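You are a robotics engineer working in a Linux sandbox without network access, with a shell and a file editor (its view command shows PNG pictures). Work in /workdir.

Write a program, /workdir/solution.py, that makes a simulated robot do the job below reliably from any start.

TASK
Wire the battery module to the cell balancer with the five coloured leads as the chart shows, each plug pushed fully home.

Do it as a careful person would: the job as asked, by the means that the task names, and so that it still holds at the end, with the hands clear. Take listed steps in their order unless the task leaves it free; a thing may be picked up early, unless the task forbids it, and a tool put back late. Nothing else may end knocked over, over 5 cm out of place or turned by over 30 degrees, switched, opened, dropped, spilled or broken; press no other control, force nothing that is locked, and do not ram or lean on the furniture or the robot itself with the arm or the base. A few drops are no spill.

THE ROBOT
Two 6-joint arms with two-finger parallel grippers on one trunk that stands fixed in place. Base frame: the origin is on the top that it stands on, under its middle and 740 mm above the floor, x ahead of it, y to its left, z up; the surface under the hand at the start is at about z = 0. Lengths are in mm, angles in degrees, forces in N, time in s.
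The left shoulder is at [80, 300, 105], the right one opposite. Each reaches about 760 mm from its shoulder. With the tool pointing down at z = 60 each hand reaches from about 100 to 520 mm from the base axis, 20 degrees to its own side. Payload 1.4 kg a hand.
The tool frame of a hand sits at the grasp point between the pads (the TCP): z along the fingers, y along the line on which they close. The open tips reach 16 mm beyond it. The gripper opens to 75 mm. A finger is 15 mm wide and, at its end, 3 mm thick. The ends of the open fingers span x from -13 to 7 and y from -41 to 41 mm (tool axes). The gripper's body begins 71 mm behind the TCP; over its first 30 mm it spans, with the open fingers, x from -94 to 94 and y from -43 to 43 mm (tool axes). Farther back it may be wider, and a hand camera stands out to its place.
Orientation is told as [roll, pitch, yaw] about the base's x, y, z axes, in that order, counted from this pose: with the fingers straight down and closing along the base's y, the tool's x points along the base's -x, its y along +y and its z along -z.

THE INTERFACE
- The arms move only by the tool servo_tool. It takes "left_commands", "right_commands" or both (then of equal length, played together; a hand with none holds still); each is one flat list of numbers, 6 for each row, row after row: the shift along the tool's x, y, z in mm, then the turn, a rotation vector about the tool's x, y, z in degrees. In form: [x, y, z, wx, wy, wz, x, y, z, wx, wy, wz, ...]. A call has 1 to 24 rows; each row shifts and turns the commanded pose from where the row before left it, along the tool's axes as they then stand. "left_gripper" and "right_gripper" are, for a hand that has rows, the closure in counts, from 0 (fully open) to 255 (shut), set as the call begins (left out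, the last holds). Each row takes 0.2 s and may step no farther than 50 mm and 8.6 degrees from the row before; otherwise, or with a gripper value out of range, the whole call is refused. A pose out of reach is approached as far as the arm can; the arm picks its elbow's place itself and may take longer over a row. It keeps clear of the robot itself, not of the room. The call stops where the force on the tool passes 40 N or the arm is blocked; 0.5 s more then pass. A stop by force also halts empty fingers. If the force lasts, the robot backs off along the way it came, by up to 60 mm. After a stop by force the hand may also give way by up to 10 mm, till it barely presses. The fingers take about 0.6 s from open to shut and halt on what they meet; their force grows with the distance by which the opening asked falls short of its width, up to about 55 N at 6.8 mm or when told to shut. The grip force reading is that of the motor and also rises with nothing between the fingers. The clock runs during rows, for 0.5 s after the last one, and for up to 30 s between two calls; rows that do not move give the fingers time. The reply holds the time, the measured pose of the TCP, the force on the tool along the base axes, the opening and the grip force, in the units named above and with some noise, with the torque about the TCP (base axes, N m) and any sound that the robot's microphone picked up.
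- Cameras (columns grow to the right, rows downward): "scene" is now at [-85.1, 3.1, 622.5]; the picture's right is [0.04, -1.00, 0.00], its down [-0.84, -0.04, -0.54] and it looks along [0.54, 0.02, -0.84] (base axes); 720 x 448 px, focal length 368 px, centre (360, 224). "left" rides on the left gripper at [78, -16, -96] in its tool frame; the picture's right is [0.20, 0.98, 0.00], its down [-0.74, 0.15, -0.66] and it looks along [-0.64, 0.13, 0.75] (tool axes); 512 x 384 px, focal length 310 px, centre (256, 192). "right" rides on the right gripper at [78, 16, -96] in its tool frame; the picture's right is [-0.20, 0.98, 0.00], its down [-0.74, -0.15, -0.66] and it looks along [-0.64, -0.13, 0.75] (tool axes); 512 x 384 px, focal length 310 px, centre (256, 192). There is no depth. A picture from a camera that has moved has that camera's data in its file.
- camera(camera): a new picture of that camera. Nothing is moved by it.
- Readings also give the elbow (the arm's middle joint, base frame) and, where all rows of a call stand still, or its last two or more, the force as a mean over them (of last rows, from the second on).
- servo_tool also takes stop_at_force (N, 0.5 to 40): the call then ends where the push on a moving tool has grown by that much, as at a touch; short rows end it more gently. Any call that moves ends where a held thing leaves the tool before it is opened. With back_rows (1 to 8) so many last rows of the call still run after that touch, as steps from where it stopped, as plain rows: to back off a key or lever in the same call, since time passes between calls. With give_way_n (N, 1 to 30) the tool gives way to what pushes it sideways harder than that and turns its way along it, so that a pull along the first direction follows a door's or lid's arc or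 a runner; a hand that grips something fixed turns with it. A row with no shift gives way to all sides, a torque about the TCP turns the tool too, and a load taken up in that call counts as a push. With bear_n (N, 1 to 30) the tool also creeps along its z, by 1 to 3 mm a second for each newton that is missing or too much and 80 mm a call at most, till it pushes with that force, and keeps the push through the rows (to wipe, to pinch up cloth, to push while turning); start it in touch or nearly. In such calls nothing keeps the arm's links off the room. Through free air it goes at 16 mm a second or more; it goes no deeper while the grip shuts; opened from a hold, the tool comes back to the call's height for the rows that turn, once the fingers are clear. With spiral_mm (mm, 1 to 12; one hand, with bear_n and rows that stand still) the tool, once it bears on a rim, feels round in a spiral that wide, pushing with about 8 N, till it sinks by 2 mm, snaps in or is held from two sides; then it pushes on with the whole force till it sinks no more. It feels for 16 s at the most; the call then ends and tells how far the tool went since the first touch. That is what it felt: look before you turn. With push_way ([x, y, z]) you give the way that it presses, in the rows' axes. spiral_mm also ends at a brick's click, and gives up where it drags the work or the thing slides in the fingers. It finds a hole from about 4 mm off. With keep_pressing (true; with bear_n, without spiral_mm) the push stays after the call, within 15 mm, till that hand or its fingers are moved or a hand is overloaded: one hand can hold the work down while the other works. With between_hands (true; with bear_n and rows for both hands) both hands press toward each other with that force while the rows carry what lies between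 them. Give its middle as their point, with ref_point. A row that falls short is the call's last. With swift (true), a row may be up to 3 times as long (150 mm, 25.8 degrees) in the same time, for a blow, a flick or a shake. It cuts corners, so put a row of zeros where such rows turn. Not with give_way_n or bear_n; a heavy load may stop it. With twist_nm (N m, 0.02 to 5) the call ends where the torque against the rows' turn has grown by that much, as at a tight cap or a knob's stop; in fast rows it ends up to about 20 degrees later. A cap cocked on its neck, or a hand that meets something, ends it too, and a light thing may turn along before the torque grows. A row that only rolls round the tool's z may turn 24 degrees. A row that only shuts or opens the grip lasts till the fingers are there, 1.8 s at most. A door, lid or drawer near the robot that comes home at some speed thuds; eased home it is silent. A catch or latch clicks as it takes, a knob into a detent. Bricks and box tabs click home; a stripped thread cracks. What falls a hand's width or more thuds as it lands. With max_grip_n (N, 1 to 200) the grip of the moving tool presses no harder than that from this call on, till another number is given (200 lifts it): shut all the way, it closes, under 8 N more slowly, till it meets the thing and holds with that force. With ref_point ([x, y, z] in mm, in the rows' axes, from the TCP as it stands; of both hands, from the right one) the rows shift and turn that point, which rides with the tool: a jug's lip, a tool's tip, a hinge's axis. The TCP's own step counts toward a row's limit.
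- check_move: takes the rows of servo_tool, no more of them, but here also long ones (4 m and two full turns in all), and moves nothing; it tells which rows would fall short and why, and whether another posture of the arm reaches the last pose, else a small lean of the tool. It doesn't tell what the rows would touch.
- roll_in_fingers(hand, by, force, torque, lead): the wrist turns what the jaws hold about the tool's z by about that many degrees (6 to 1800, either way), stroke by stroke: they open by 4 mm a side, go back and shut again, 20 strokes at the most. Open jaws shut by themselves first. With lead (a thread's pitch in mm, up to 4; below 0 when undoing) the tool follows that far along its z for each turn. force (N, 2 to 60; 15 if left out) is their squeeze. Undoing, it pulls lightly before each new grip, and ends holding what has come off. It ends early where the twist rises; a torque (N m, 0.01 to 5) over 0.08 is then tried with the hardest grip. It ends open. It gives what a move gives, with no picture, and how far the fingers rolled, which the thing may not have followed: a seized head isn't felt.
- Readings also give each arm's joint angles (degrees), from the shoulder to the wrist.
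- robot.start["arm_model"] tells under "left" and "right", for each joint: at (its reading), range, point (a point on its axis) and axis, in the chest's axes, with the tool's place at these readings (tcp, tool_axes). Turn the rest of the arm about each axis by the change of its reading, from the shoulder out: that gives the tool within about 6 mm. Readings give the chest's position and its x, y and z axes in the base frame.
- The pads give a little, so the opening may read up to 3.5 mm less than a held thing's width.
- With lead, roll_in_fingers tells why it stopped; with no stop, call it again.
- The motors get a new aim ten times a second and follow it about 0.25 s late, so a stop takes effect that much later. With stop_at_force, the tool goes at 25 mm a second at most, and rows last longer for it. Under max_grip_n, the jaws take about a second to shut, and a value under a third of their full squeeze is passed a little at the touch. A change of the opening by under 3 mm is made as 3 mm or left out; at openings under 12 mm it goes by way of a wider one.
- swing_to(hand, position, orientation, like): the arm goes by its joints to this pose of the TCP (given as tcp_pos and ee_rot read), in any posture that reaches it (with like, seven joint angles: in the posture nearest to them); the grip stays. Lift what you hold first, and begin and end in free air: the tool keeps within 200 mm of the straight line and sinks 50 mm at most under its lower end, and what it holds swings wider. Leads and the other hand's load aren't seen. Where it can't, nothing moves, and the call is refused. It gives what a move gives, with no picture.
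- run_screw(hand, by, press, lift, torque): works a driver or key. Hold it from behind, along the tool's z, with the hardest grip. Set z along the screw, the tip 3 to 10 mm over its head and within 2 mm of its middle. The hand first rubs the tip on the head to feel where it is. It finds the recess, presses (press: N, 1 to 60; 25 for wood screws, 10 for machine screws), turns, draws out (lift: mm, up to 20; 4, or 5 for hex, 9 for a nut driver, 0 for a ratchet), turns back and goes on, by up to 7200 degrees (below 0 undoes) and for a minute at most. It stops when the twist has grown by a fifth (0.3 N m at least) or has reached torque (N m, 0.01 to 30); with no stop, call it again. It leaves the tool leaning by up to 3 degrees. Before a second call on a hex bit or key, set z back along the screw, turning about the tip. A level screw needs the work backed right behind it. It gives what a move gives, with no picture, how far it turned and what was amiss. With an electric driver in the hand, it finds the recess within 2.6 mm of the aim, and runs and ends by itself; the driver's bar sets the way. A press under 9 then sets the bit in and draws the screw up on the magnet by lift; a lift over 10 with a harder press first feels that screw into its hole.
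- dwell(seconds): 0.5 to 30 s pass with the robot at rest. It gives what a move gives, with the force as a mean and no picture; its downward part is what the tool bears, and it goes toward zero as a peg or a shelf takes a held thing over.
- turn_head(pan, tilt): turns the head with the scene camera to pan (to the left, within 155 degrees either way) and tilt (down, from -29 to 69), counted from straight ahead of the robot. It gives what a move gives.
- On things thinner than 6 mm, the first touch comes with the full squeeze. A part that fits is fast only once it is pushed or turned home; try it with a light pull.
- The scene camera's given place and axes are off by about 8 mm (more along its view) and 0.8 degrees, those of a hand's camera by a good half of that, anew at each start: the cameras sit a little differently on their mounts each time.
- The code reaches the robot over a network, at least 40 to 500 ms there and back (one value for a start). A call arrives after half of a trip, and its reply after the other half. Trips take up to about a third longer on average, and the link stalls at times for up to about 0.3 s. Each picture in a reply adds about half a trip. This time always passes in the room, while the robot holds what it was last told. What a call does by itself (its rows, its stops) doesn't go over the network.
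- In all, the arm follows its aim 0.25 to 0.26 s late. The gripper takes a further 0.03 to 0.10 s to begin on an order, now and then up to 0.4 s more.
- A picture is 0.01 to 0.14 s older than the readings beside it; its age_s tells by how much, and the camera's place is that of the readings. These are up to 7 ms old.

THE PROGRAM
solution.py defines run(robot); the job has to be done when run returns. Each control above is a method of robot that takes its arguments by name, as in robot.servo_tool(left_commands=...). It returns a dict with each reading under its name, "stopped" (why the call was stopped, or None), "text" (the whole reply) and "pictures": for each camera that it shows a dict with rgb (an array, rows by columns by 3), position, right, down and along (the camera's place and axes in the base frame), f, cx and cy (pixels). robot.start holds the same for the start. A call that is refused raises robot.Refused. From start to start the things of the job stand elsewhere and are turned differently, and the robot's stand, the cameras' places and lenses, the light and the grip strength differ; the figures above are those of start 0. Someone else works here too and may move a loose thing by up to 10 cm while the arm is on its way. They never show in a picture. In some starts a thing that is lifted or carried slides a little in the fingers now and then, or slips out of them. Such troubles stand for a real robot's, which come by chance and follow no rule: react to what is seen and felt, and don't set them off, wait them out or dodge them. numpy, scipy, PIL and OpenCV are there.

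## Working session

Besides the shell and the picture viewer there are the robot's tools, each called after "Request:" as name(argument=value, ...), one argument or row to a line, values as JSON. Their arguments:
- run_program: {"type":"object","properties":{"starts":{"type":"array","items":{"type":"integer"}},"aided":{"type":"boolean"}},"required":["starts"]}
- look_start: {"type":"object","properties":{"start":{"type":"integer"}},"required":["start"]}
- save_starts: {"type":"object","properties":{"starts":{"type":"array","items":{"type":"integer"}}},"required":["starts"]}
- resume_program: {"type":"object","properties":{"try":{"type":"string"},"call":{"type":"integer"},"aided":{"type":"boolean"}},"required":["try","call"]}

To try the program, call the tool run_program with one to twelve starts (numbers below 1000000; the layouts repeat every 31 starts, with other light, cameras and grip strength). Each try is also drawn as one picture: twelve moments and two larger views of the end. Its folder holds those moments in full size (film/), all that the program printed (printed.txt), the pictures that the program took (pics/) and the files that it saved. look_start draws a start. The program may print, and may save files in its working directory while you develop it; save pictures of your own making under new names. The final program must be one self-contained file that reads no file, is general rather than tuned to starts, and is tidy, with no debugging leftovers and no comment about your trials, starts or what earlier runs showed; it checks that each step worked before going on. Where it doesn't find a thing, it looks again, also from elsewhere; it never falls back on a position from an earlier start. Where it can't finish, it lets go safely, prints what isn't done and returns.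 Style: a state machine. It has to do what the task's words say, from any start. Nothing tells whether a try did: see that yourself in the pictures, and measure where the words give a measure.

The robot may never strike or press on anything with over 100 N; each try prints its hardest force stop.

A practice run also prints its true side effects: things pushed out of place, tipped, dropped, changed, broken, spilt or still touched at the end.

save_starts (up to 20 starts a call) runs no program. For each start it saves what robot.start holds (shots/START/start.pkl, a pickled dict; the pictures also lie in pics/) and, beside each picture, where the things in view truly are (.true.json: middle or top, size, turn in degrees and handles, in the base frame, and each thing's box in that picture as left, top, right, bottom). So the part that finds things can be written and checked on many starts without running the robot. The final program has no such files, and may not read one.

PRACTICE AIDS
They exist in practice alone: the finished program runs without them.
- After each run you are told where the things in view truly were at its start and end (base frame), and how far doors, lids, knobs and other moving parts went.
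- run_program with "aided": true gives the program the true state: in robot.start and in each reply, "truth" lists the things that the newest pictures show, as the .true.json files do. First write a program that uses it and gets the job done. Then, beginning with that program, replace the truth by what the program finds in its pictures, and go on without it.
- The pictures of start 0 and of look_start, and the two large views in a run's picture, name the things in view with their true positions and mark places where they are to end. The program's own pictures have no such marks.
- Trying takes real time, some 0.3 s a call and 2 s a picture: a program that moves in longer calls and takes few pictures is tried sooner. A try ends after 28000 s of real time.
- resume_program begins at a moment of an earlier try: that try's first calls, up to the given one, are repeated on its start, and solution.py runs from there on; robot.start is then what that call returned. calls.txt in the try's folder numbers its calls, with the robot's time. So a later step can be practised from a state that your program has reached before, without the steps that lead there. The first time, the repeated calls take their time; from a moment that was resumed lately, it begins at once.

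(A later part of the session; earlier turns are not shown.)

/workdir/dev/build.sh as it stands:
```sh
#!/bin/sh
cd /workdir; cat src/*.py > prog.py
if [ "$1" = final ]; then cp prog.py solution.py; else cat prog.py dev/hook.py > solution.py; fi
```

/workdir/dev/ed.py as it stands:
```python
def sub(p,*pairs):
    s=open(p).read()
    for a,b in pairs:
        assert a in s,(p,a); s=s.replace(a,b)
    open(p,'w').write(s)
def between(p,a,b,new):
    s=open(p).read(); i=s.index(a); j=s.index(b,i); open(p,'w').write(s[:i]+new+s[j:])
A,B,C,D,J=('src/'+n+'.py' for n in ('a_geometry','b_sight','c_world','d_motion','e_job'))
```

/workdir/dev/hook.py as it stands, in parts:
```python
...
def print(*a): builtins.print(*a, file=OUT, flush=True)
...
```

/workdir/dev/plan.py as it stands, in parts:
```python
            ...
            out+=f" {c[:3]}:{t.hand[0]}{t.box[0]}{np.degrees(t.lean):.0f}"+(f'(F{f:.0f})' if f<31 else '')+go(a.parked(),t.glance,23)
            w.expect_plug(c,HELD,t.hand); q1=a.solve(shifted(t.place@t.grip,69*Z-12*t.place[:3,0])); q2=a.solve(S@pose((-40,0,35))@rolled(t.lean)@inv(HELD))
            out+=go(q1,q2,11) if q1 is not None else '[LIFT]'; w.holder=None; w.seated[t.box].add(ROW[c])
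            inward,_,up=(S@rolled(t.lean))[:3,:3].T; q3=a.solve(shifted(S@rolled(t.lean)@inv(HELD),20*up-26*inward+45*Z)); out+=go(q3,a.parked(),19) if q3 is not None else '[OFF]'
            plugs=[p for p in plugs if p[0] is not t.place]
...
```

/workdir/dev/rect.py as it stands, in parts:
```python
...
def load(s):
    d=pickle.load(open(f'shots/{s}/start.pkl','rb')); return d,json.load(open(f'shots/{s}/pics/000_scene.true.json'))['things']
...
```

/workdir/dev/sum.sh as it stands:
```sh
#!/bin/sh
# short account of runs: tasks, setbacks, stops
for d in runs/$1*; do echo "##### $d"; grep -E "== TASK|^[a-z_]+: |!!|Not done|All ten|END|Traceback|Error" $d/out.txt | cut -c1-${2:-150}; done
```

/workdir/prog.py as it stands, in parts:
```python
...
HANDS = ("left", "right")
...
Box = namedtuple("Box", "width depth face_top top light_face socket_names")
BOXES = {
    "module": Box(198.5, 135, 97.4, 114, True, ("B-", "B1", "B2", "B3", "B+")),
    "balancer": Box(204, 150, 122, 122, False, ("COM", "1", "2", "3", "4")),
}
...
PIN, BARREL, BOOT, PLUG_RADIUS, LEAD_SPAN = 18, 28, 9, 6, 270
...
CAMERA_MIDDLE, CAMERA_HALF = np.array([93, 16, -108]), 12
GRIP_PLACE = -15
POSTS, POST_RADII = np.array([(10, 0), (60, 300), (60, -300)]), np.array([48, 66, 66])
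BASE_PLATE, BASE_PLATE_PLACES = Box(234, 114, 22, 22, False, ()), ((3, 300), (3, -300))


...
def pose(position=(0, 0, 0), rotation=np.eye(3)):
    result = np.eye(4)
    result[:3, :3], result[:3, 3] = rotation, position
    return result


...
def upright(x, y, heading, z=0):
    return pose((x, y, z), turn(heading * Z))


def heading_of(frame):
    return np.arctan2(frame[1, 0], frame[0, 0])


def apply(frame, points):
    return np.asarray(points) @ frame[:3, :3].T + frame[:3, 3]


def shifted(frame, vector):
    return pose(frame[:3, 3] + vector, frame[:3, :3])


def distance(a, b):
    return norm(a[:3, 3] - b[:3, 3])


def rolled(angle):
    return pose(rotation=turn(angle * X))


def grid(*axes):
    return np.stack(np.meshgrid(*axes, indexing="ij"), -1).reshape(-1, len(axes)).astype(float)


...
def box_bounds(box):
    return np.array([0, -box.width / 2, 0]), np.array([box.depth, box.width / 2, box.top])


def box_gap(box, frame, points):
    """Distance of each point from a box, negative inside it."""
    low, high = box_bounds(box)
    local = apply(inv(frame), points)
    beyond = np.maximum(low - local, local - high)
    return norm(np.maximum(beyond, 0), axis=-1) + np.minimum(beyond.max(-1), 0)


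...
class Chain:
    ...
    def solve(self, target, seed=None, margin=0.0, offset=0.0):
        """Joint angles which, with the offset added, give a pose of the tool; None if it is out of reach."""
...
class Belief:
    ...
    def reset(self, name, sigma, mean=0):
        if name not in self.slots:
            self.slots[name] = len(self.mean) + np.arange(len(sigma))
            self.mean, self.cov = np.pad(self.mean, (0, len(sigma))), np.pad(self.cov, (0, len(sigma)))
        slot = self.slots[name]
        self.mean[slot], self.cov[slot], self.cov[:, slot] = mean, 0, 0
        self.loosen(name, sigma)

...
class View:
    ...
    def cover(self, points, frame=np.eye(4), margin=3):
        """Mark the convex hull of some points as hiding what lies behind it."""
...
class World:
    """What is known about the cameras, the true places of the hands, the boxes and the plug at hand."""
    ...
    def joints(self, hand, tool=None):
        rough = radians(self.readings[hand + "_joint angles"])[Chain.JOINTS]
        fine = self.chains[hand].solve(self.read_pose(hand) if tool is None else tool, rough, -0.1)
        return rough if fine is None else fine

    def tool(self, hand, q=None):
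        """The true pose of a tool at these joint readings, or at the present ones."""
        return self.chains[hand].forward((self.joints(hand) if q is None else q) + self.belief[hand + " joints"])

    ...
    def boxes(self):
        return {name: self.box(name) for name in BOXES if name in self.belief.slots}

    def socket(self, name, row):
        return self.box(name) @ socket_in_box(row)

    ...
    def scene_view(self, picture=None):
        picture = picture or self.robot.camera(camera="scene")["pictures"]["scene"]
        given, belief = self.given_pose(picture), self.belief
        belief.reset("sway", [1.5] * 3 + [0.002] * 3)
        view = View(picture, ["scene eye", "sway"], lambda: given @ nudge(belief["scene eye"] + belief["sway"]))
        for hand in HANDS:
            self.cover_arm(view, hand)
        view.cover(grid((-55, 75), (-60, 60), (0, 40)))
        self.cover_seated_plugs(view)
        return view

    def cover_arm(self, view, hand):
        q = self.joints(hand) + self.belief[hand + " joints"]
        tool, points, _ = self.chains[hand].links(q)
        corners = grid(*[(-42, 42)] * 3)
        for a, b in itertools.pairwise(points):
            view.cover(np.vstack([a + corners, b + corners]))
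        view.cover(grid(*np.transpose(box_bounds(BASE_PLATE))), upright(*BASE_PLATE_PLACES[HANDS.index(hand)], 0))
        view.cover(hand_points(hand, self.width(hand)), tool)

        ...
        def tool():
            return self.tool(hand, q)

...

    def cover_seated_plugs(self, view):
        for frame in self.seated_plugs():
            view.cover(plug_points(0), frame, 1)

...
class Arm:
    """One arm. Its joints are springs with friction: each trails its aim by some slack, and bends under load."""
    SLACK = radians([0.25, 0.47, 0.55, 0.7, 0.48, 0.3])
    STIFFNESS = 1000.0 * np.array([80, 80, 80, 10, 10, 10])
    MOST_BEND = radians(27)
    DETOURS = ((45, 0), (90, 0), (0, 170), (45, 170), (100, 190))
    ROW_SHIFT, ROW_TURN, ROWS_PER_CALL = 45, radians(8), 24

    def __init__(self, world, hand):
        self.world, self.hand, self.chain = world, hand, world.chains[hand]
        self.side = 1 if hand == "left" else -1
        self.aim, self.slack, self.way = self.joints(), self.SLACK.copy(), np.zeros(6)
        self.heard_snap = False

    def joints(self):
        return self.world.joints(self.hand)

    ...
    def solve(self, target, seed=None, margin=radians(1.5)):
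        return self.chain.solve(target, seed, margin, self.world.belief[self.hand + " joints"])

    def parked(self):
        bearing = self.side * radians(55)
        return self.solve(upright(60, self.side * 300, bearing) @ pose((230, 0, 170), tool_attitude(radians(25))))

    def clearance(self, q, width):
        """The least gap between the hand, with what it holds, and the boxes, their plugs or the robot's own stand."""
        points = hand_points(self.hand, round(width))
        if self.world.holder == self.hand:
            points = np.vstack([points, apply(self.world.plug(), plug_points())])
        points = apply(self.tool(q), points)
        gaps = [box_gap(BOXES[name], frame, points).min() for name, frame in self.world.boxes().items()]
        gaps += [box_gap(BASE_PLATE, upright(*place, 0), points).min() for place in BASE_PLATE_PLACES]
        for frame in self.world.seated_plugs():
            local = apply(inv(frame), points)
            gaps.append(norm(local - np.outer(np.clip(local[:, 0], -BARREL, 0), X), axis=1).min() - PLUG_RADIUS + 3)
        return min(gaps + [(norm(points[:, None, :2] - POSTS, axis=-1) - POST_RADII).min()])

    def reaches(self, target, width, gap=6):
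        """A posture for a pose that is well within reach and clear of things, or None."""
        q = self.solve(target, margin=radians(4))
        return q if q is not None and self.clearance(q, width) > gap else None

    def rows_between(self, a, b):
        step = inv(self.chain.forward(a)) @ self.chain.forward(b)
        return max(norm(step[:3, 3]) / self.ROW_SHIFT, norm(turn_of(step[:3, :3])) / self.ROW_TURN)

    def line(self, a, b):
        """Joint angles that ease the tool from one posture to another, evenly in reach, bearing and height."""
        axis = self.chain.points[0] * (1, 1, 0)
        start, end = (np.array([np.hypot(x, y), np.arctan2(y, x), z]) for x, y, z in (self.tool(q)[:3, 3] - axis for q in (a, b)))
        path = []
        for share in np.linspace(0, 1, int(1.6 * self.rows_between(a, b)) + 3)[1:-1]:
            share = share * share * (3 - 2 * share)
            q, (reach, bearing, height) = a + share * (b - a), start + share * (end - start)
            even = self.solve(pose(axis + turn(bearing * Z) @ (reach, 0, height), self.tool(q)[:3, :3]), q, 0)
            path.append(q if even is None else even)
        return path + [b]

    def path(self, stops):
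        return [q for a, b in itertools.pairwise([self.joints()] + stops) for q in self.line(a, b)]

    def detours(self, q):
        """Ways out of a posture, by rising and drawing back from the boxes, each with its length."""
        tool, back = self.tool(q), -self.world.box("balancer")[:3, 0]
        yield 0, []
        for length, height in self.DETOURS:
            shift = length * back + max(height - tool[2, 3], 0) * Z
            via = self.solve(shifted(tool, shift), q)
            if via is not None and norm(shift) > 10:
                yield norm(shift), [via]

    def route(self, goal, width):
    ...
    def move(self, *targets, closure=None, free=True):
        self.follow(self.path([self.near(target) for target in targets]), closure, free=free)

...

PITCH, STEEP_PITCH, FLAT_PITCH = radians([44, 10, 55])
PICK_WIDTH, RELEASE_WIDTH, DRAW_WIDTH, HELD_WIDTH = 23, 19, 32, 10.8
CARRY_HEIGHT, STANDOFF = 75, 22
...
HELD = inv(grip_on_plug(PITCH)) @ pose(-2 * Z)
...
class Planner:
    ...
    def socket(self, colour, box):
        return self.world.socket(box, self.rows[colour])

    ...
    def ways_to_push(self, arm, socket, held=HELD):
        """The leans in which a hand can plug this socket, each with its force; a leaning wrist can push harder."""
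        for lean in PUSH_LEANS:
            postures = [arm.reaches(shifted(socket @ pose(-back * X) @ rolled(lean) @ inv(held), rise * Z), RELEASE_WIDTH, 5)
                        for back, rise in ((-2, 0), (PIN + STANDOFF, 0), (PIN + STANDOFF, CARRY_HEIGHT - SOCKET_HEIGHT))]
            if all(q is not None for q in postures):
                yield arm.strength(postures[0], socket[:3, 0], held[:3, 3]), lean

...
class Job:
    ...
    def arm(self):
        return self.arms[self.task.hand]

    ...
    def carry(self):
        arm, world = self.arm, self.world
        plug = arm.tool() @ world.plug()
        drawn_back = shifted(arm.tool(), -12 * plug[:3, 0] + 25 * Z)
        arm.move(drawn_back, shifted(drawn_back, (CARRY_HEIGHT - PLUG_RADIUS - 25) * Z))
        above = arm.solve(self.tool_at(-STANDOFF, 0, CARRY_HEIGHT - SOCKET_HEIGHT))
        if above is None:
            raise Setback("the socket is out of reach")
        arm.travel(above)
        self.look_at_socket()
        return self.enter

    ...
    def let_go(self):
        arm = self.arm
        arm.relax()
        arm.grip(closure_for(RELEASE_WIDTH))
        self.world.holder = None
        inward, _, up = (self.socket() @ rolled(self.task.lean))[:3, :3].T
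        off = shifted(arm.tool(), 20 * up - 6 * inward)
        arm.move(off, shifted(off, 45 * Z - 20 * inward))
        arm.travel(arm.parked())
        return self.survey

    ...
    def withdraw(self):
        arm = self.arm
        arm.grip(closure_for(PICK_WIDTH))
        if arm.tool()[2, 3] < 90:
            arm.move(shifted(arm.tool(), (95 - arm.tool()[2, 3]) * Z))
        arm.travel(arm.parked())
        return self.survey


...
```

```bash
cd /workdir; python3 - <<'E'
import sys; sys.path.insert(0,'dev')
from ed import *
sub(J,('RELEASE_WIDTH, 5)\n                        for back, rise in ((-2, 0),','RELEASE_WIDTH, 4)\n                        for back, rise in ((0, 0),'),('radians([44, 10, 55])','radians([45, 10, 55])'))
sub(A,('GRIP_PLACE = -15','GRIP_PLACE = -16'))
E
sh dev/build.sh; (python3 dev/plan.py $(seq 0 15) > tmp/p1.txt 2>&1 &) ; python3 dev/plan.py $(seq 16 30) > tmp/p2.txt 2>&1; sleep 10; cat tmp/p1.txt tmp/p2.txt
```

```text
0:  bla:lm42 bla:lb0 red:lm15 red:lb0[NOWAY] white DRAW l(249 19 h5)->(319 18 h-0) c17 yel:lm30 yel:lb0 blu:rb-15 blu:rm0 7s
1:  bla:lb0 bla:rm0[NOWAY] red:rb-42 red:rm0 white DRAW r(288 -167 h16)->(331 -207 h30) c112 yel:lm30 yel:lb0 blu:rb-42 blu:rm0 7s
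2:  bla:lm15 bla:lb0 red:lm-15 red:rb-42(F31) whi:rb-42 whi:rm-15 yel:lm0 yel:lb-15 blu:rb-42 blue NONE 6s
3:  bla:rm0[NOWAY] bla:lb0 red:lm0 red:rb-42 whi:rb-30 whi:rm0 yel:lm30 yel:lb0 blu:rb-42 blu:rm0 7s
4:  bla:lm30 bla:lb0 red:lm0 red:lb0[NOWAY] whi:rb0 whi:rm0 yel:lm15 yel:lb0 blu:rb-15 blu:rm0[5] 9s
5:  bla:lm30 bla:lb0 red:lm0 red:rb-42 whi:lb0[4] whi:rm0[2] yel:lm0 yel:lb0 blu:rb-42 blu:rm0 6s
6:  bla:rm0[NOWAY][NOWAY] bla:lb0 red:rm0 red:rb-42 whi:rb-30 whi:rm0 yel:lm30 yel:lb0 blue DRAW r(362 -225 h-7)->(252 -212 h-13) c128 7s
7:  bla:rm15[NOWAY][NOWAY] bla:lb0 red:rm0 red:lb0[4] whi:rb-15 whi:rm15 yel:lm30(F29) yel:lb0 blue DRAW r(359 -181 h-6)->(255 -168 h-12) c135 8s
8:  bla:lm30 bla:lb0 red:lm0 red:rb-42 whi:rb-30 whi:rm0 yel:lm0 yel:lb0[4] blue DRAW r(383 -269 h7)->(271 -207 h-6) c77 6s
9:  bla:lm42[6] bla:lb0 red:lm-42 red:lb0 whi:rb0 whi:rm15 yel:lm30 yel:lb0 blu:rb-30 blu:rm0 7s
10:  bla:rm0[NOWAY][NOWAY] bla:lb0 red:lm0 red:rb-42 whi:rb-30 whi:rm0 yel:lm30 yel:lb0 blue DRAW r(373 -254 h-4)->(309 -287 h-11) c11 7s
11:  bla:lm42 bla:lb0 red:rm0 red:lb0[5] whi:rb-15 whi:rm0[OFF] yel:lm30 yel:lb0 blu:rb-30 blu:rm0 7s
12:  bla:lm30 bla:lb0 red:lm-15 red:rb-42 whi:rb-30 whi:rm0 yel:lm15 yel:lb0 blu:rb-42 blu:rm-30[NOWAY] 7s
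13:  bla:lm42 bla:lb0 red:lm0 red:lb0[1] whi:rb-15 whi:rm0 yel:lm30 yel:lb0 blu:rb-30 blu:rm0 7s
14:  bla:rm0[NOWAY][NOWAY] bla:lb0 red:rm0 red:rb-42 whi:rb-30 whi:rm0 yel:lm30 yel:lb0 blu:rb-42 blu:rm0 9s
15:  bla:lm30 bla:lb0 red:lm0 red:rb-42 whi:rb42 whi:rm0 yel:lm15 yel:lb0 blu:rb-42 blu:rm0 6s
16:  bla:lm42(F31) bla:lb0 red:rm0 red:lb0 whi:lb0 whi:lm42 yel:lm30(F29) yel:lb0 blue DRAW r(376 -131 h14)->(219 -113 h22) c254 5s
17:  bla:rm0[NOWAY] bla:lb0 red:rm0 red:rb-42 whi:rb-30 whi:rm0 yel:lm30 yel:lb0 blu:rb-42 blu:rm0 7s
18:  bla:lm42 bla:lb0 red:lm-42 red:lb0 whi:rb0 whi:lm42 yel:lm30(F31) yel:lb0 blu:rb-15 blu:rm0 6s
19:  bla:lm0 bla:lb0 red:lm-15 red:rb-42 whi:rb-30 whi:lm0 yel:lm0 yel:lb0 blu:rb-42 blu:rm-42 7s
20:  bla:rm0[NOWAY][OFF] bla:lb0 red:rm0 red:rb-42 whi:lb0[NOWAY] whi:rm0[NOWAY] yel:lm30 yel:lb0 blu:rb-42 blu:rm0 9s
21:  bla:lm0 bla:lb0[OFF] red:lm0[NOWAY] red:rb42(F30) white DRAW r(323 -269 h-1)->(373 -309 h1) c8 yel:lm0 yel:lb-30 blu:rb-42(F30) blu:rm-42 6s
22:  bla:lm15 bla:lb0 red:lm0 red:rb-42 whi:rb-30 whi:rm0 yellow DRAW l(351 158 h18)->(254 127 h13) c308 blu:rb-42 blu:rm-15 5s
23:  bla:lm30 bla:lb0 red:lm0 red:rb-42 whi:rb-30 whi:rm0 yel:lm15 yel:lb0 blu:rb-42 blu:rm0 6s
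24:  bla:rm0[NOWAY][NOWAY] bla:lb0 red:lm0 red:rb-42 whi:lb0[NOWAY] whi:rm0 yellow DRAW l(355 205 h5)->(271 165 h5) c117 blue DRAW r(379 -247 h2)->(269 -202 h-0) c74 7s
25:  bla:lm42 bla:lb0 red:rm0 red:lb0[NOWAY] whi:rb-15 whi:rm0[OFF] yel:lm30 yel:lb0 blu:rb-30 blue NONE 7s
26:  bla:rm0[4][NOWAY] bla:lb0 red:rm0[5] red:rb-42 whi:rb-30 whi:rm0[NOWAY] yel:lm30 yel:lb0 blu:rb-42 blu:rm0 8s
27:  bla:lm0 bla:lb0 red:lm-30 red:rb-42 whi:rb-30 whi:lm0 yel:lm0 yel:lb0 blu:rb-42 blu:lm0[NOWAY] 6s
28:  bla:lm0 bla:lb0[OFF] red:lm0[5] red:rb42(F30) white DRAW r(283 -201 h29)->(329 -162 h-0) c182 yel:lm0 yel:lb-15[OFF] blu:rb-42(F30) blu:rm-30 7s
29:  bla:lm-42(F30) bla:lb-42(F29) red:lm-42(F29) red:lb-42(F29) whi:lb42(F29) whi:rm30(F30)[NOWAY][LIFT] yel:lm-42(F29) yel:lb42(F30) blu:lb42(F30)[-7] blu:lm-42(F29) 8s
30:  bla:lm30 bla:lb0 red:lm0 red:rb-42 whi:lb0[NOWAY] whi:rm0 yel:lm15 yel:lb0 blu:rb-42 blu:rm0 8s
```

```bash
cd /workdir; cat > /tmp/t.py <<'E'
import sys,pickle,json; sys.path.insert(0,'.')
from prog import *
np.set_printoptions(suppress=True,precision=0,linewidth=200)
B=pickle.load(open('tmp/boxes.pkl','rb'))
class R: pass
for s,hand,box,row in ((6,'right','module',0),(0,'left','balancer',4)):
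    r=R(); r.start=pickle.load(open(f'shots/{s}/start.pkl','rb')); w=World(r); arms={h:Arm(w,h) for h in HANDS}
    for n,F in zip(BOXES,B[s]): w.belief.reset(n,(1,1,.01),(F[0,3],F[1,3],heading_of(F)))
    S=w.socket(box,row); a=arms[hand]
    q3=a.solve(shifted(S@inv(HELD),65*Z-26*S[:3,0])); a.joints=lambda:q3
    print(S[:3,3],np.degrees(q3),[ (round(l),) for l,_ in a.detours(q3)],[round(l) for l,_ in a.detours(a.parked())])
    for l,v in list(a.detours(q3))[:3]:
        p=a.path(v+[a.parked()]); print(round(l),' '.join(f"{a.tool(q)[:3,3]}{a.clearance(q,19):.0f}" for q in p[::3][:9]))
E
python3 /tmp/t.py
```

```text
[416. 151.  39.] [ 64.  56.  29.  73. 130.  58.] [(0,), (45,), (90,)] [0, 45, 90, 45, 102]
0 [368. 149. 115.]34 [408.  92. 119.]-4 [459. -23. 126.]-4 [ 476. -173.  134.]-4 [ 438. -318.  144.]62 [ 359. -422.  154.]127 [ 275. -473.  162.]70 [ 214. -487.  168.]32 [ 192. -488.  170.]18
45 [353. 154. 115.]49 [324. 150. 115.]75 [368.  97. 119.]32 [427. -12. 126.]-4 [ 455. -159.  134.]-4 [ 427. -306.  144.]51 [ 355. -413.  154.]124 [ 274. -469.  162.]68 [ 214. -486.  168.]31
90 [355. 154. 115.]47 [284. 154. 115.]48 [290. 141. 116.]60 [350.  74. 121.]48 [414. -45. 128.]-4 [ 436. -195.  138.]-1 [ 400. -335.  147.]81 [ 326. -430.  157.]101 [ 250. -475.  164.]52
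[ 368. -156.   39.] [ 69.  47.  45.  68. 131.  61.] [(0,), (45,), (90,)] [0, 45, 90, 45, 102]
0 [ 321. -152.  115.]34 [ 365. -100.  119.]-9 [426.   9. 126.]-12 [455. 157. 134.]4 [428. 304. 144.]68 [356. 413. 154.]122 [274. 469. 162.]67 [214. 486. 168.]31 [192. 488. 170.]18
45 [ 305. -156.  115.]49 [ 276. -152.  115.]52 [ 325. -105.  119.]29 [394.  -2. 126.]-12 [435. 142. 134.]4 [418. 291. 144.]56 [353. 404. 154.]120 [274. 464. 162.]66 [214. 485. 168.]30
90 [ 307. -157.  115.]47 [ 236. -156.  115.]40 [ 244. -143.  116.]48 [316. -78. 121.]37 [392.  45. 129.]-1 [420. 202. 139.]9 [383. 345. 149.]105 [306. 438. 159.]86 [234. 478. 166.]41
```

```bash
cd /workdir; python3 - <<'E'
import sys; sys.path.insert(0,'dev')
from ed import *
sub(A,('''POSTS, POST_RADII = np.array([(10, 0), (60, 300), (60, -300)]), np.array([48, 66, 66])
BASE_PLATE, BASE_PLATE_PLACES = Box(234, 114, 22, 22, False, ()), ((3, 300), (3, -300))
''','''POSTS, POST_RADII = np.array([(10, 0), (60, 300), (60, -300)]), np.array([36, 66, 66])
ARM_PLATE, HEAD_PLATE = Box(234, 114, 22, 22, False, ()), Box(110, 110, 40, 40, False, ())
PLATES = ((ARM_PLATE, (3, 300)), (ARM_PLATE, (3, -300)), (HEAD_PLATE, (-45, 0)))
'''))
sub(C,('''        view.cover(grid(*np.transpose(box_bounds(BASE_PLATE))), upright(*BASE_PLATE_PLACES[HANDS.index(hand)], 0))
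''',''),('''        view.cover(grid((-55, 75), (-60, 60), (0, 40)))
        self.cover_seated_plugs(view)''','''        self.cover_fixtures(view)'''),('''        self.cover_seated_plugs(view)
        if self.holder''','''        self.cover_fixtures(view)
        if self.holder'''),('''    def cover_seated_plugs(self, view):
''','''    def cover_fixtures(self, view):
        for plate, place in PLATES:
            view.cover(grid(*np.transpose(box_bounds(plate))), upright(*place, 0), 6)
'''))
sub(D,('gaps += [box_gap(BASE_PLATE, upright(*place, 0), points).min() for place in BASE_PLATE_PLACES]','gaps += [box_gap(plate, upright(*place, 0), points).min() for plate, place in PLATES]'),
('''        return q if q is not None and self.clearance(q, width) > gap else None''','''        return q if q is not None and q[2] > self.LEAST_ELBOW and self.clearance(q, width) > gap else None'''),
('    DETOURS = ((45, 0), (90, 0), (0, 170), (45, 170), (100, 190))\n','    LEAST_ELBOW, LEAST_REACH = radians(18), 260\n    DETOURS = ((45, 0), (90, 0), (0, 170), (45, 170), (100, 190))\n'))
between(D,'    def line(self','    def path(self','''    def line(self, a, b):
        """Joint angles that ease the tool from one posture to another, straight except where that leads too near the shoulder."""
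        axis = self.chain.points[0] * (1, 1, 0)
        start, end = (self.tool(q)[:3, 3] - axis for q in (a, b))
        least = min(self.LEAST_REACH, norm(start[:2]), norm(end[:2]))
        path = []
        for share in np.linspace(0, 1, int(1.6 * self.rows_between(a, b)) + 3)[1:-1]:
            share = share * share * (3 - 2 * share)
            q, place = a + share * (b - a), start + share * (end - start)
            place[:2] *= max(1, least / norm(place[:2]))
            even = self.solve(pose(axis + place, self.tool(q)[:3, :3]), q, 0)
            path.append(q if even is None else even)
        return path + [b]

    def raised(self, tool, rise):
        """A pose above the given one, drawn toward the shoulder as far as the arm's length asks for."""
        homeward = (self.chain.points[0] - tool[:3, 3]) * (1, 1, 0)
        for length in (0, 15, 30, 50):
            target = shifted(tool, rise * Z + length * homeward / norm(homeward))
            q = self.solve(target, self.joints())
            if q is not None and q[2] > self.LEAST_ELBOW:
                break
        return target

''')
sub(D,('''            shift = length * back + max(height - tool[2, 3], 0) * Z
            via = self.solve(shifted(tool, shift), q)
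            if via is not None and norm(shift) > 10:
                yield norm(shift), [via]''','''            place = self.raised(shifted(tool, length * back), max(height - tool[2, 3], 0), q)
            via = self.solve(place, q)
            if via is not None and distance(place, tool) > 10:
                yield distance(place, tool), [via]'''),('def raised(self, tool, rise):','def raised(self, tool, rise, seed=None):'),('q = self.solve(target, self.joints())\n            if q is not None and q[2]','q = self.solve(target, self.joints() if seed is None else seed)\n            if q is not None and q[2]'))
sub(J,('arm.move(drawn_back, shifted(drawn_back, (CARRY_HEIGHT - PLUG_RADIUS - 25) * Z))','arm.move(drawn_back, arm.raised(drawn_back, CARRY_HEIGHT - PLUG_RADIUS - 25))'),
('arm.move(off, shifted(off, 45 * Z - 20 * inward))','arm.move(off, arm.raised(shifted(off, -20 * inward), 45))'),
('arm.move(shifted(arm.tool(), (95 - arm.tool()[2, 3]) * Z))','arm.move(arm.raised(arm.tool(), 95 - arm.tool()[2, 3]))'))
sub('dev/plan.py',('q1=a.solve(shifted(t.place@t.grip,69*Z-12*t.place[:3,0]))','q1=a.solve(a.raised(shifted(t.place@t.grip,25*Z-12*t.place[:3,0]),44,t.glance),t.glance)'),
('q3=a.solve(shifted(S@rolled(t.lean)@inv(HELD),20*up-26*inward+45*Z))','q3=a.solve(a.raised(shifted(S@rolled(t.lean)@inv(HELD),20*up-26*inward),45,q2),q2)'))
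E
sh dev/build.sh; (python3 dev/plan.py $(seq 0 15) > tmp/p1.txt 2>&1 &) ; python3 dev/plan.py $(seq 16 30) > tmp/p2.txt 2>&1; sleep 10; cat tmp/p1.txt tmp/p2.txt | python3 -c "
import sys,re
for l in sys.stdin: print(l.split()[0], *re.findall(r'\S*\[\S*|\w+ NONE|\w+ DRAW|Error.*',l), end=' | ')"
```

```text
0: white DRAW | 1: white DRAW | 2: blue NONE | 3: | 4: blu:rm0[4] | 5: | 6: blue DRAW | 7: blue DRAW | 8: yel:lb0[3] blue DRAW | 9: bla:lm42[5] red:lm-42[NOWAY] | 10: blue DRAW | 11: | 12: | 13: | 14: | 16: blue DRAW | 17: | 18: red:lm-42[NOWAY] | 19: | 20: | 21: white DRAW | 22: yellow DRAW | 23: | 24: yellow DRAW blue DRAW | 25: blue NONE | 26: | 27: | 28: white DRAW | 29: red:lb-42(F29)[6] whi:rm30(F30)[LIFT] blue DRAW | 30: | 
```

```bash
cd /workdir; cat > dev/build.sh <<'E'
#!/bin/sh
cd /workdir; cat src/*.py > prog.py
if [ "$1" = final ]; then cp prog.py solution.py; else cat prog.py dev/hook.py > solution.py; echo "def LIMIT(j): j.MOST_SETBACKS = ${1:-8}" >> solution.py; fi
E
sh dev/build.sh 8; timeout 200 python3 dev/fake.py 1 2>&1 | grep -v -E "move n=|fit\[" | tail -20 | cut -c1-160
```

```text
[0] t=0.0 clear_view
[4] t=0.0 study_bench
The boxes or the chart could not be made out.
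Not done: black lead to the module, black lead to the balancer, red lead to the module, red lead to the balancer, white lead to the module, white lead to the ba
END t 0.0 cpu 2 setbacks 0
seated 0 setbacks 0
```

Request:
run_program(
  starts=[0,3,6,8],
  aided=true,
)

```text
start 0: the program ran to its end; ended at 700 s after 449 calls; force stops 0; side effects: none; picture: runs/013_start0/film.png
truly, at the start (base frame, mm): black balance lead middle [173.0, 129.0, 2.0]; black banana plug middle [279.0, 155.0, 6.0], turned -95.0 degrees; black banana plug middle [274.0, 86.0, 6.0], turned -95.0 degrees; white balance lead middle [139.0, -25.0, 4.0]; white banana plug middle [240.0, 18.0, 6.0], turned -85.0 degrees; white banana plug middle [246.0, -51.0, 6.0], turned -85.0 degrees; yellow balance lead middle [299.0, 389.0, 2.0]; yellow banana plug middle [407.0, 372.0, 6.0], turned -117.0 degrees; yellow banana plug middle [375.0, 310.0, 6.0], turned -117.0 degrees; blue balance lead middle [330.0, -330.0, 2.0]; blue banana plug middle [399.0, -245.0, 6.0], turned -57.0 degrees; blue banana plug middle [437.0, -303.0, 6.0], turned -57.0 degrees; red balance lead middle [201.0, 20.0, 2.0]; red banana plug middle [305.0, 55.0, 6.0], turned -90.0 degrees; red banana plug middle [305.0, -15.0, 6.0], turned -90.0 degrees; tapped module middle [463.0, 122.0, 57.0], turned -93.0 degrees
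truly, at the end (base frame, mm): black balance lead middle [350.0, 56.0, 46.0]; black banana plug middle [389.0, 193.0, 40.0], turned -91.0 degrees; black banana plug middle [360.0, -20.0, 40.0], turned -90.0 degrees; white balance lead middle [304.0, 83.0, 18.0]; white banana plug middle [387.0, 160.0, 40.0], turned -93.0 degrees; white banana plug middle [360.0, -54.0, 40.0], turned -91.0 degrees; yellow balance lead middle [300.0, 387.0, 2.0]; yellow banana plug middle [414.0, 367.0, 6.0], turned -118.0 degrees; yellow banana plug middle [366.0, 306.0, 6.0], turned -113.0 degrees; blue balance lead middle [330.0, -330.0, 2.0]; blue banana plug middle [399.0, -245.0, 6.0], turned -57.0 degrees; blue banana plug middle [437.0, -303.0, 6.0], turned -57.0 degrees; red balance lead middle [283.0, -42.0, 22.0]; red banana plug middle [382.0, 58.0, 40.0], turned -93.0 degrees; red banana plug middle [360.0, -156.0, 40.0], turned -90.0 degrees; tapped module middle [463.0, 122.0, 57.0], turned -93.0 degrees
seated 6 setbacks 8

start 3: the program ran to its end; ended at 303 s after 204 calls; force stops 0; side effects: none; picture: runs/013_start3/film.png
truly, at the start (base frame, mm): black balance lead middle [210.0, 125.0, 2.0]; black banana plug middle [320.0, 135.0, 6.0], turned -103.0 degrees; black banana plug middle [304.0, 67.0, 6.0], turned -103.0 degrees; white balance lead middle [175.0, -129.0, 3.0]; white banana plug middle [249.0, -48.0, 6.0], turned -60.0 degrees; white banana plug middle [284.0, -108.0, 6.0], turned -61.0 degrees; yellow balance lead middle [356.0, 261.0, 2.0]; yellow banana plug middle [444.0, 326.0, 6.0], turned -72.0 degrees; yellow banana plug middle [465.0, 260.0, 6.0], turned -72.0 degrees; blue balance lead middle [263.0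, -337.0, 2.0]; blue banana plug middle [341.0, -260.0, 6.0], turned -64.0 degrees; blue banana plug middle [372.0, -323.0, 6.0], turned -64.0 degrees; red balance lead middle [257.0, -32.0, 2.0]; red banana plug middle [361.0, 5.0, 6.0], turned -89.0 degrees; red banana plug middle [362.0, -65.0, 6.0], turned -89.0 degrees; tapped module middle [502.0, 70.0, 57.0], turned -90.0 degrees
truly, at the end (base frame, mm): black balance lead middle [328.0, 28.0, 49.0]; black banana plug middle [425.0, 138.0, 40.0], turned -90.0 degrees; black banana plug middle [410.0, -70.0, 40.0], turned -90.0 degrees; white balance lead middle [215.0, -171.0, 3.0]; yellow balance lead middle [356.0, 261.0, 2.0]; yellow banana plug middle [444.0, 326.0, 6.0], turned -72.0 degrees; yellow banana plug middle [465.0, 260.0, 6.0], turned -72.0 degrees; blue balance lead middle [263.0, -337.0, 2.0]; blue banana plug middle [341.0, -260.0, 6.0], turned -64.0 degrees; blue banana plug middle [372.0, -323.0, 6.0], turned -64.0 degrees; red balance lead middle [285.0, -104.0, 12.0]; red banana plug middle [424.0, 2.0, 40.0], turned -89.0 degrees; red banana plug middle [258.0, -237.0, 6.0], turned -84.0 degrees; tapped module middle [502.0, 70.0, 57.0], turned -90.0 degrees
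seated 3 setbacks 8

start 6: the program ran to its end; ended at 640 s after 460 calls; force stops 2, the hardest at 40 N; side effects: bw yellow lead a is still touched; picture: runs/013_start6/film.png
truly, at the start (base frame, mm): black balance lead middle [207.0, 124.0, 2.0]; black banana plug middle [317.0, 133.0, 6.0], turned -104.0 degrees; black banana plug middle [300.0, 65.0, 6.0], turned -104.0 degrees; white balance lead middle [232.0, -160.0, 2.0]; white banana plug middle [333.0, -116.0, 6.0], turned -86.0 degrees; white banana plug middle [338.0, -186.0, 6.0], turned -86.0 degrees; yellow balance lead middle [340.0, 255.0, 2.0]; yellow banana plug middle [418.0, 333.0, 6.0], turned -64.0 degrees; yellow banana plug middle [449.0, 270.0, 6.0], turned -64.0 degrees; blue balance lead middle [368.0, -277.0, 2.0]; blue banana plug middle [477.0, -287.0, 6.0], turned -114.0 degrees; blue banana plug middle [449.0, -351.0, 6.0], turned -114.0 degrees; red balance lead middle [201.0, -24.0, 2.0]; red banana plug middle [299.0, 24.0, 6.0], turned -82.0 degrees; red banana plug middle [309.0, -45.0, 6.0], turned -82.0 degrees; tapped module middle [481.0, 81.0, 57.0], turned -92.0 degrees
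truly, at the end (base frame, mm): black balance lead middle [250.0, 145.0, 10.0]; black banana plug middle [340.0, 124.0, 6.0], turned -122.0 degrees; black banana plug middle [349.0, 120.0, 40.0], turned -70.0 degrees; white balance lead middle [293.0, -34.0, 19.0]; white banana plug middle [355.0, 87.0, 40.0], turned -70.0 degrees; white banana plug middle [410.0, -104.0, 40.0], turned -91.0 degrees; yellow balance lead middle [305.0, 114.0, 19.0]; yellow banana plug middle [361.0, 52.0, 45.0], turned -18.0 degrees; blue balance lead middle [368.0, -277.0, 2.0]; blue banana plug middle [477.0, -287.0, 6.0], turned -114.0 degrees; blue banana plug middle [449.0, -351.0, 6.0], turned -114.0 degrees; red balance lead middle [317.0, -109.0, 21.0]; red banana plug middle [396.0, -7.0, 40.0], turned -70.0 degrees; red banana plug middle [410.0, -206.0, 40.0], turned -90.0 degrees; tapped module middle [445.0, 83.0, 57.0], turned -70.0 degrees; wiring chart middle [730.0, 11.0, 183.0], turned -90.0 degrees
seated 4 setbacks 8

start 8: the program ran to its end; ended at 387 s after 260 calls; force stops 0; side effects: none; picture: runs/013_start8/film.png
truly, at the start (base frame, mm): black balance lead middle [215.0, 89.0, 3.0]; black banana plug middle [321.0, 120.0, 6.0], turned -92.0 degrees; black banana plug middle [318.0, 50.0, 6.0], turned -92.0 degrees; white balance lead middle [242.0, -174.0, 2.0]; white banana plug middle [333.0, -113.0, 6.0], turned -75.0 degrees; white banana plug middle [352.0, -180.0, 6.0], turned -75.0 degrees; yellow balance lead middle [220.0, 259.0, 2.0]; yellow banana plug middle [326.0, 230.0, 6.0], turned -124.0 degrees; yellow banana plug middle [287.0, 172.0, 6.0], turned -124.0 degrees; blue balance lead middle [380.0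, -317.0, 2.0]; blue banana plug middle [474.0, -259.0, 6.0], turned -77.0 degrees; blue banana plug middle [489.0, -327.0, 6.0], turned -77.0 degrees; red balance lead middle [248.0, 46.0, 2.0]; red banana plug middle [351.0, 84.0, 6.0], turned -89.0 degrees; red banana plug middle [353.0, 14.0, 6.0], turned -89.0 degrees; tapped module middle [487.0, 87.0, 57.0], turned -84.0 degrees
truly, at the end (base frame, mm): black balance lead middle [316.0, 34.0, 24.0]; black banana plug middle [404.0, 147.0, 40.0], turned -84.0 degrees; black banana plug middle [410.0, -70.0, 40.0], turned -90.0 degrees; white balance lead middle [242.0, -174.0, 2.0]; white banana plug middle [333.0, -113.0, 6.0], turned -75.0 degrees; white banana plug middle [352.0, -180.0, 6.0], turned -75.0 degrees; yellow balance lead middle [220.0, 259.0, 2.0]; yellow banana plug middle [326.0, 230.0, 6.0], turned -124.0 degrees; yellow banana plug middle [287.0, 172.0, 6.0], turned -124.0 degrees; blue balance lead middle [380.0, -317.0, 2.0]; blue banana plug middle [489.0, -327.0, 6.0], turned -77.0 degrees; red balance lead middle [297.0, -14.0, 12.0]; red banana plug middle [418.0, 12.0, 40.0], turned -84.0 degrees; red banana plug middle [360.0, 10.0, 6.0], turned -46.0 degrees
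seated 3 setbacks 8
```

```bash
cd /workdir; sh dev/sum.sh 013 130
```

```text
##### runs/013_start0
  == TASK black (288 158 6 h0) left module lean 42 cost 132
  == TASK black (279 83 6 h-38) left balancer lean 0 cost 134
  == TASK red (314 58 6 h0) left module lean 15 cost 87
enter: the pin didn't find the hole
  == TASK red (337 -25 6 h-23) left balancer lean 0 cost 145
      !! stop stopped in row 7 (left hand): the arm was blocked; the commanded pose is now the measured one
enter: the arm was stopped
  == TASK red (328 62 6 h0) right module lean 0 cost 475
  == TASK red (334 -46 6 h-7) left balancer lean 0 cost 130
approach: the plug's outline isn't clear
  == TASK red (336 -48 6 h-7) right balancer lean -30 cost 528
approach: the plug's outline isn't clear
  == TASK red (336 -48 6 h-7) left balancer lean 0 cost 1328
approach: the plug's outline isn't clear
  == TASK red (336 -48 6 h-7) right balancer lean -30 cost 1728
approach: the plug's outline isn't clear
  == TASK red (295 -43 6 h-2) right DRAW to (271 -88 6 h5) cost 28
  == TASK red (306 -98 6 h-15) right balancer lean -30 cost 97
  == TASK white (268 -66 6 h0) right balancer lean 0 cost 93
  == TASK white (316 -2 6 h-15) right module lean 0 cost 185
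  == TASK yellow (414 363 6 h-30) left module lean 30 cost 243
enter: the socket isn't where it was seen
  == TASK yellow (373 299 6 h-23) left balancer lean 0 cost 382
approach: the plug's outline isn't clear
Not done: yellow lead to the module, yellow lead to the balancer, blue lead to the module, blue lead to the balancer
END t 700.1 cpu 41 setbacks 8
##### runs/013_start3
  == TASK black (328 132 6 h-15) right module lean 0 cost 126
  == TASK black (319 55 6 h-38) left balancer lean 0 cost 166
  == TASK red (374 10 6 h0) left module lean 0 cost 70
  == TASK red (370 -60 6 h7) right balancer lean -42 cost 169
push_home: the plug didn't snap home
      !! ar as the arm can: row 3 (row 3: the arm would meet the robot's body; short by 20.0 mm and 5.0 degrees)
set_down: the arm was stopped
withdraw: there is no clear way
withdraw: there is no clear way
withdraw: there is no clear way
withdraw: there is no clear way
withdraw: there is no clear way
withdraw: there is no clear way
Not done: red lead to the balancer, white lead to the module, white lead to the balancer, yellow lead to the module, yellow lead t
END t 302.5 cpu 17 setbacks 8
##### runs/013_start6
  == TASK black (312 62 6 h-15) right module lean 0 cost 153
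  == TASK red (310 26 6 h7) left module lean 0 cost 108
  == TASK red (325 -57 6 h-23) right balancer lean -42 cost 199
  == TASK white (346 -190 6 h0) right balancer lean -30 cost 120
      !! stop stopped in row 5 (right hand): the force on the tool passed its limit at 40 N (the readings are from after the
enter: the arm was stopped
  == TASK white (342 -120 6 h0) right module lean 0 cost 246
push_home: the plug didn't snap home
      !! module moved (481.0, 81.0, -92.0) (445.0, 83.0, -70.0)
      !! stop stopped in row 7 (right hand): the force on the tool passed its limit at 40 N (the readings are from after the
set_down: the arm was stopped
  == TASK yellow (437 331 6 h23) left module lean 0 cost 265
enter: the socket isn't where it was seen
  == TASK white (373 83 6 h23) left module lean 0 cost 25
approach: the plug isn't where it was seen
  == TASK white (353 -176 6 h-60) left balancer lean 0 cost 515
  == TASK yellow (459 211 6 h-23) left balancer lean 0 cost 355
grasp: the fingers don't have the barrel
  == TASK yellow (452 340 6 h0) left module lean 0 cost 1075
enter: the socket isn't where it was seen
  == TASK yellow (466 344 6 h-15) left module lean 0 cost 1082
enter: the pin didn't find the hole
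Not done: black lead to the balancer, white lead to the module, yellow lead to the module, yellow lead to the balancer, blue lead 
END t 640.3 cpu 43 setbacks 8
##### runs/013_start8
  == TASK black (332 114 6 h0) left module lean 30 cost 103
enter: the pin didn't find the hole
  == TASK black (315 47 6 h-23) left balancer lean 0 cost 150
  == TASK black (331 123 6 h38) right module lean 0 cost 493
  == TASK red (348 92 6 h7) left module lean 0 cost 97
survey: there is no clear way
survey: there is no clear way
survey: there is no clear way
survey: there is no clear way
survey: there is no clear way
survey: there is no clear way
survey: there is no clear way
Not done: red lead to the balancer, white lead to the module, white lead to the balancer, yellow lead to the module, yellow lead t
END t 376.8 cpu 25 setbacks 8
```

```bash
cd /workdir; ls -l --time-style=full-iso runs/013_start*/out.txt runs/013_start0/solution.py 2>/dev/null | cut -c30-; cat > dev/stats.py <<'E'
# stats.py RUN... : believed minus true, per attempt
import sys,pickle,glob; sys.path.insert(0,'.')
from prog import *
np.set_printoptions(suppress=True,precision=1,linewidth=220,formatter={'float':'{:5.1f}'.format})
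def tip(F): return apply(F,PIN*X)
for d in sorted(sum([glob.glob(f'runs/{a}*') for a in sys.argv[1:]],[])):
    R=pickle.load(open(d+'/rec.pkl','rb')); print(d); line=''
    for i,r in enumerate(R):
        if r['tru'] is None: continue
        if r['kind']=='lying':
            if i==0 or R[i-1]['kind']!='approach': print(line) if line else None; line=f"{r['call']:3d} {r['colour'][:3]} {r['hand'][0]}{r['box'][0]}{np.degrees(r['lean']):3.0f}"; looks=0
            else: line+=f" lying{(inv(r['tru'])@r['bel'])[:3,3]}"
        if r['kind']=='look' and r['state']=='enter':
            looks+=1
            if looks==2: line+=f" look{tip(r['bel'])-tip(r['tru'])} z{r['plug'][:3,3][2]:.1f}"
        if r['kind']=='push' and r['force'][0]==4 and looks<=2: line+=f" 4N true{tip(r['tru'])} bel {tip(r['bel'])[0]:.1f}"
        if r['kind']=='push' and r['force'][0]==10 and looks<=2: line+=f" 10N {tip(r['tru'])[0]:.1f} bel {tip(r['bel'])[0]:.1f}"
        if r['kind']=='push_home': line+=f" tries {looks//2} F{max(x['force'][0] for x in R[max(i-11,0):i] if x['kind']=='push')}"
    print(line)
E
python3 dev/stats.py 013
```

```text
1 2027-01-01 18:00:50.928781291 +0000 runs/013_start0/out.txt
6 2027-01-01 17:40:14.035572759 +0000 runs/013_start0/solution.py
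4 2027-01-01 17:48:28.172754144 +0000 runs/013_start3/out.txt
0 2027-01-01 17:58:05.152775232 +0000 runs/013_start6/out.txt
1 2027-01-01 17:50:15.320758060 +0000 runs/013_start8/out.txt
runs/013_start0
 16 bla lm 42 lying[  3.0   1.2  -2.6] look[  7.4   1.5  -1.1] z28.3 4N true[  4.3  -1.1   1.1] bel 11.9 10N 8.3 bel 16.8 tries 1 F27
 49 bla lb  0 lying[  2.2  -0.1  -1.5] look[  4.9  -0.0  -1.4] z25.2 4N true[  6.0  -0.5   2.1] bel 12.1 10N 13.0 bel 20.1 tries 1 F15
 78 red lm 15 lying[ -0.2   1.0   0.3] look[  0.0   0.4   0.9] z25.1 4N true[  6.4   0.3  -1.4] bel 7.3 10N 7.4 bel 9.7
180 red lb  0 lying[ -2.1  -0.1   1.8]
207 red rm  0 lying[ -2.4   1.3   0.4] look[  0.9   0.1  -0.5] z28.2 4N true[  7.5  -0.2   0.6] bel 9.0 10N 13.5 bel 17.0 tries 1 F15
240 red lb  0
248 red rb-30
256 red lb  0
264 red rb-30
282 red rb-30 lying[  0.2  -0.1  -0.6] look[  2.2  -0.9  -1.0] z26.3 4N true[  6.0   0.0   0.1] bel 9.3 10N 13.0 bel 16.3 tries 1 F20
312 whi rb  0 lying[ -2.0  -0.7   1.4] look[ -1.6   0.5   0.5] z21.9 4N true[  8.0  -0.0   0.6] bel 7.4 10N 13.0 bel 13.8 tries 1 F20
342 whi rm  0 lying[ -3.5   0.7   1.1] look[ -4.0   0.4  -1.0] z24.3 4N true[ -0.1   3.5   3.0] bel -1.6 10N -0.0 bel 0.9 tries 5 F15
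429 yel lm 30 lying[ -7.9   2.9   0.9]
449 yel lb  0
runs/013_start3
 17 bla rm  0 lying[  5.4  -1.8  -2.4] look[  4.3  -0.3   0.4] z24.1 4N true[ -0.0   0.0  -1.9] bel 5.6 10N -0.0 bel 7.7 tries 2 F20
 64 bla lb  0 lying[  3.7   0.6  -2.8] look[  9.8   0.9  -1.9] z25.2 4N true[  2.0   0.0   2.1] bel 12.8 10N 7.0 bel 19.3 tries 1 F27
 97 red lm  0 lying[ -0.2  -0.4  -0.0] look[  1.3   0.2   0.4] z24.6 4N true[  6.0   0.0   0.1] bel 8.1 10N 12.0 bel 15.2 tries 1 F20
128 red rb-42 lying[ -1.6   0.2   1.1] look[ -1.4   0.9  -0.1] z24.3 4N true[  0.9  -2.0  -2.0] bel -1.1 10N 0.9 bel -0.5
runs/013_start6
 17 bla rm  0 lying[ -0.1   1.2  -2.2] look[  4.4   0.5   0.1] z26.1 4N true[ -0.4   0.7  -2.4] bel 6.1 10N -0.4 bel 8.4 tries 2 F15
 64 red lm  0 lying[ -1.0   1.3   0.1] look[  3.3   0.6   0.1] z28.2 4N true[  7.3  -0.6   0.1] bel 11.0 10N 13.3 bel 17.8 tries 1 F20
 94 red rb-42 lying[ -1.6  -1.5   0.3] look[  0.6  -0.4  -0.0] z24.5 4N true[  8.0  -0.5   0.1] bel 9.1 10N 13.0 bel 14.7 tries 1 F20
124 whi rb-30 lying[  0.2  -0.0   0.3] look[  0.2  -0.6  -1.1] z24.3
148 whi rm  0 lying[ -5.3  -6.6  -1.6] look[ -3.7   1.2  -1.2] z25.2 4N true[ -0.3   0.7  -1.0] bel -1.1 10N -0.3 bel 0.8
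219 yel lm  0 lying[ -1.3  -4.6   0.4] look[ -5.8  -0.7  -0.3] z25.6 4N true[ 11.8  -0.6  -1.4] bel 6.7 10N 13.1 bel 9.2
261 whi lb  0 lying[  0.1  -1.3   1.0] look[ -2.2  -0.4  -1.0] z21.8 4N true[  8.0   0.5   0.6] bel 7.7 10N 14.0 bel 14.7 tries 1 F15
294 yel lb  0 lying[-13.6  -3.5   0.7]
307 yel lm  0 lying[ -4.0  -3.5  -2.6] look[ -8.4  -5.7  -7.4] z25.2 4N true[ -0.7   5.0   6.8] bel -6.4 10N -0.7 bel -4.8
369 yel lm  0 lying[-10.7  -3.2  -1.3] look[  3.1 -21.1  -8.1] z25.2 4N true[ -9.0  21.0   8.2] bel -4.3 10N -8.7 bel -2.5
runs/013_start8
 16 bla lm 30 lying[ -0.8  -0.1  -1.1] look[  6.7   1.1  -1.0] z28.4 4N true[  0.5  -1.2  -0.4] bel 8.4 10N 0.5 bel 9.9
116 bla lb  0 lying[  2.6  -0.3  -2.0] look[  7.9   0.8  -1.8] z27.5 4N true[  6.0   0.0   2.1] bel 15.5 10N 13.0 bel 24.3 tries 1 F20
148 bla rm  0 lying[  2.3  -1.1  -2.8] look[  6.5  -0.7  -3.5] z26.4 4N true[  4.7   0.3   0.6] bel 11.9 10N 11.7 bel 20.5 tries 1 F24
183 red lm  0 lying[ -1.2  -0.4   0.2] look[  3.7   0.7   0.1] z26.2 4N true[  0.1  -2.9   0.6] bel 6.1 10N 0.1 bel 8.2 tries 4 F24
```

```bash
cd /workdir; cat > dev/seg.sh <<'E'
#!/bin/sh
# seg.sh RUN FROM TO : log between two call numbers, shortened
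awk -v a=$2 -v b=$3 '/^\[/{n=substr($1,2)+0} n>=a&&n<b' runs/$1/out.txt | sed -E 's/ +/ /g; s/\[ /[/g'
E
sh dev/seg.sh 013_start8 22 110 | grep -v "fit\[" | sed -E 's/move n=[0-9]+ at \[[^]]*\] err \[[^]]*\]/mv/; s/ F \[.*//' | cut -c1-75 | head -75 | paste - - | column -t -s $'\t' | cut -c1-170
```

```text
bash: column: command not found
```

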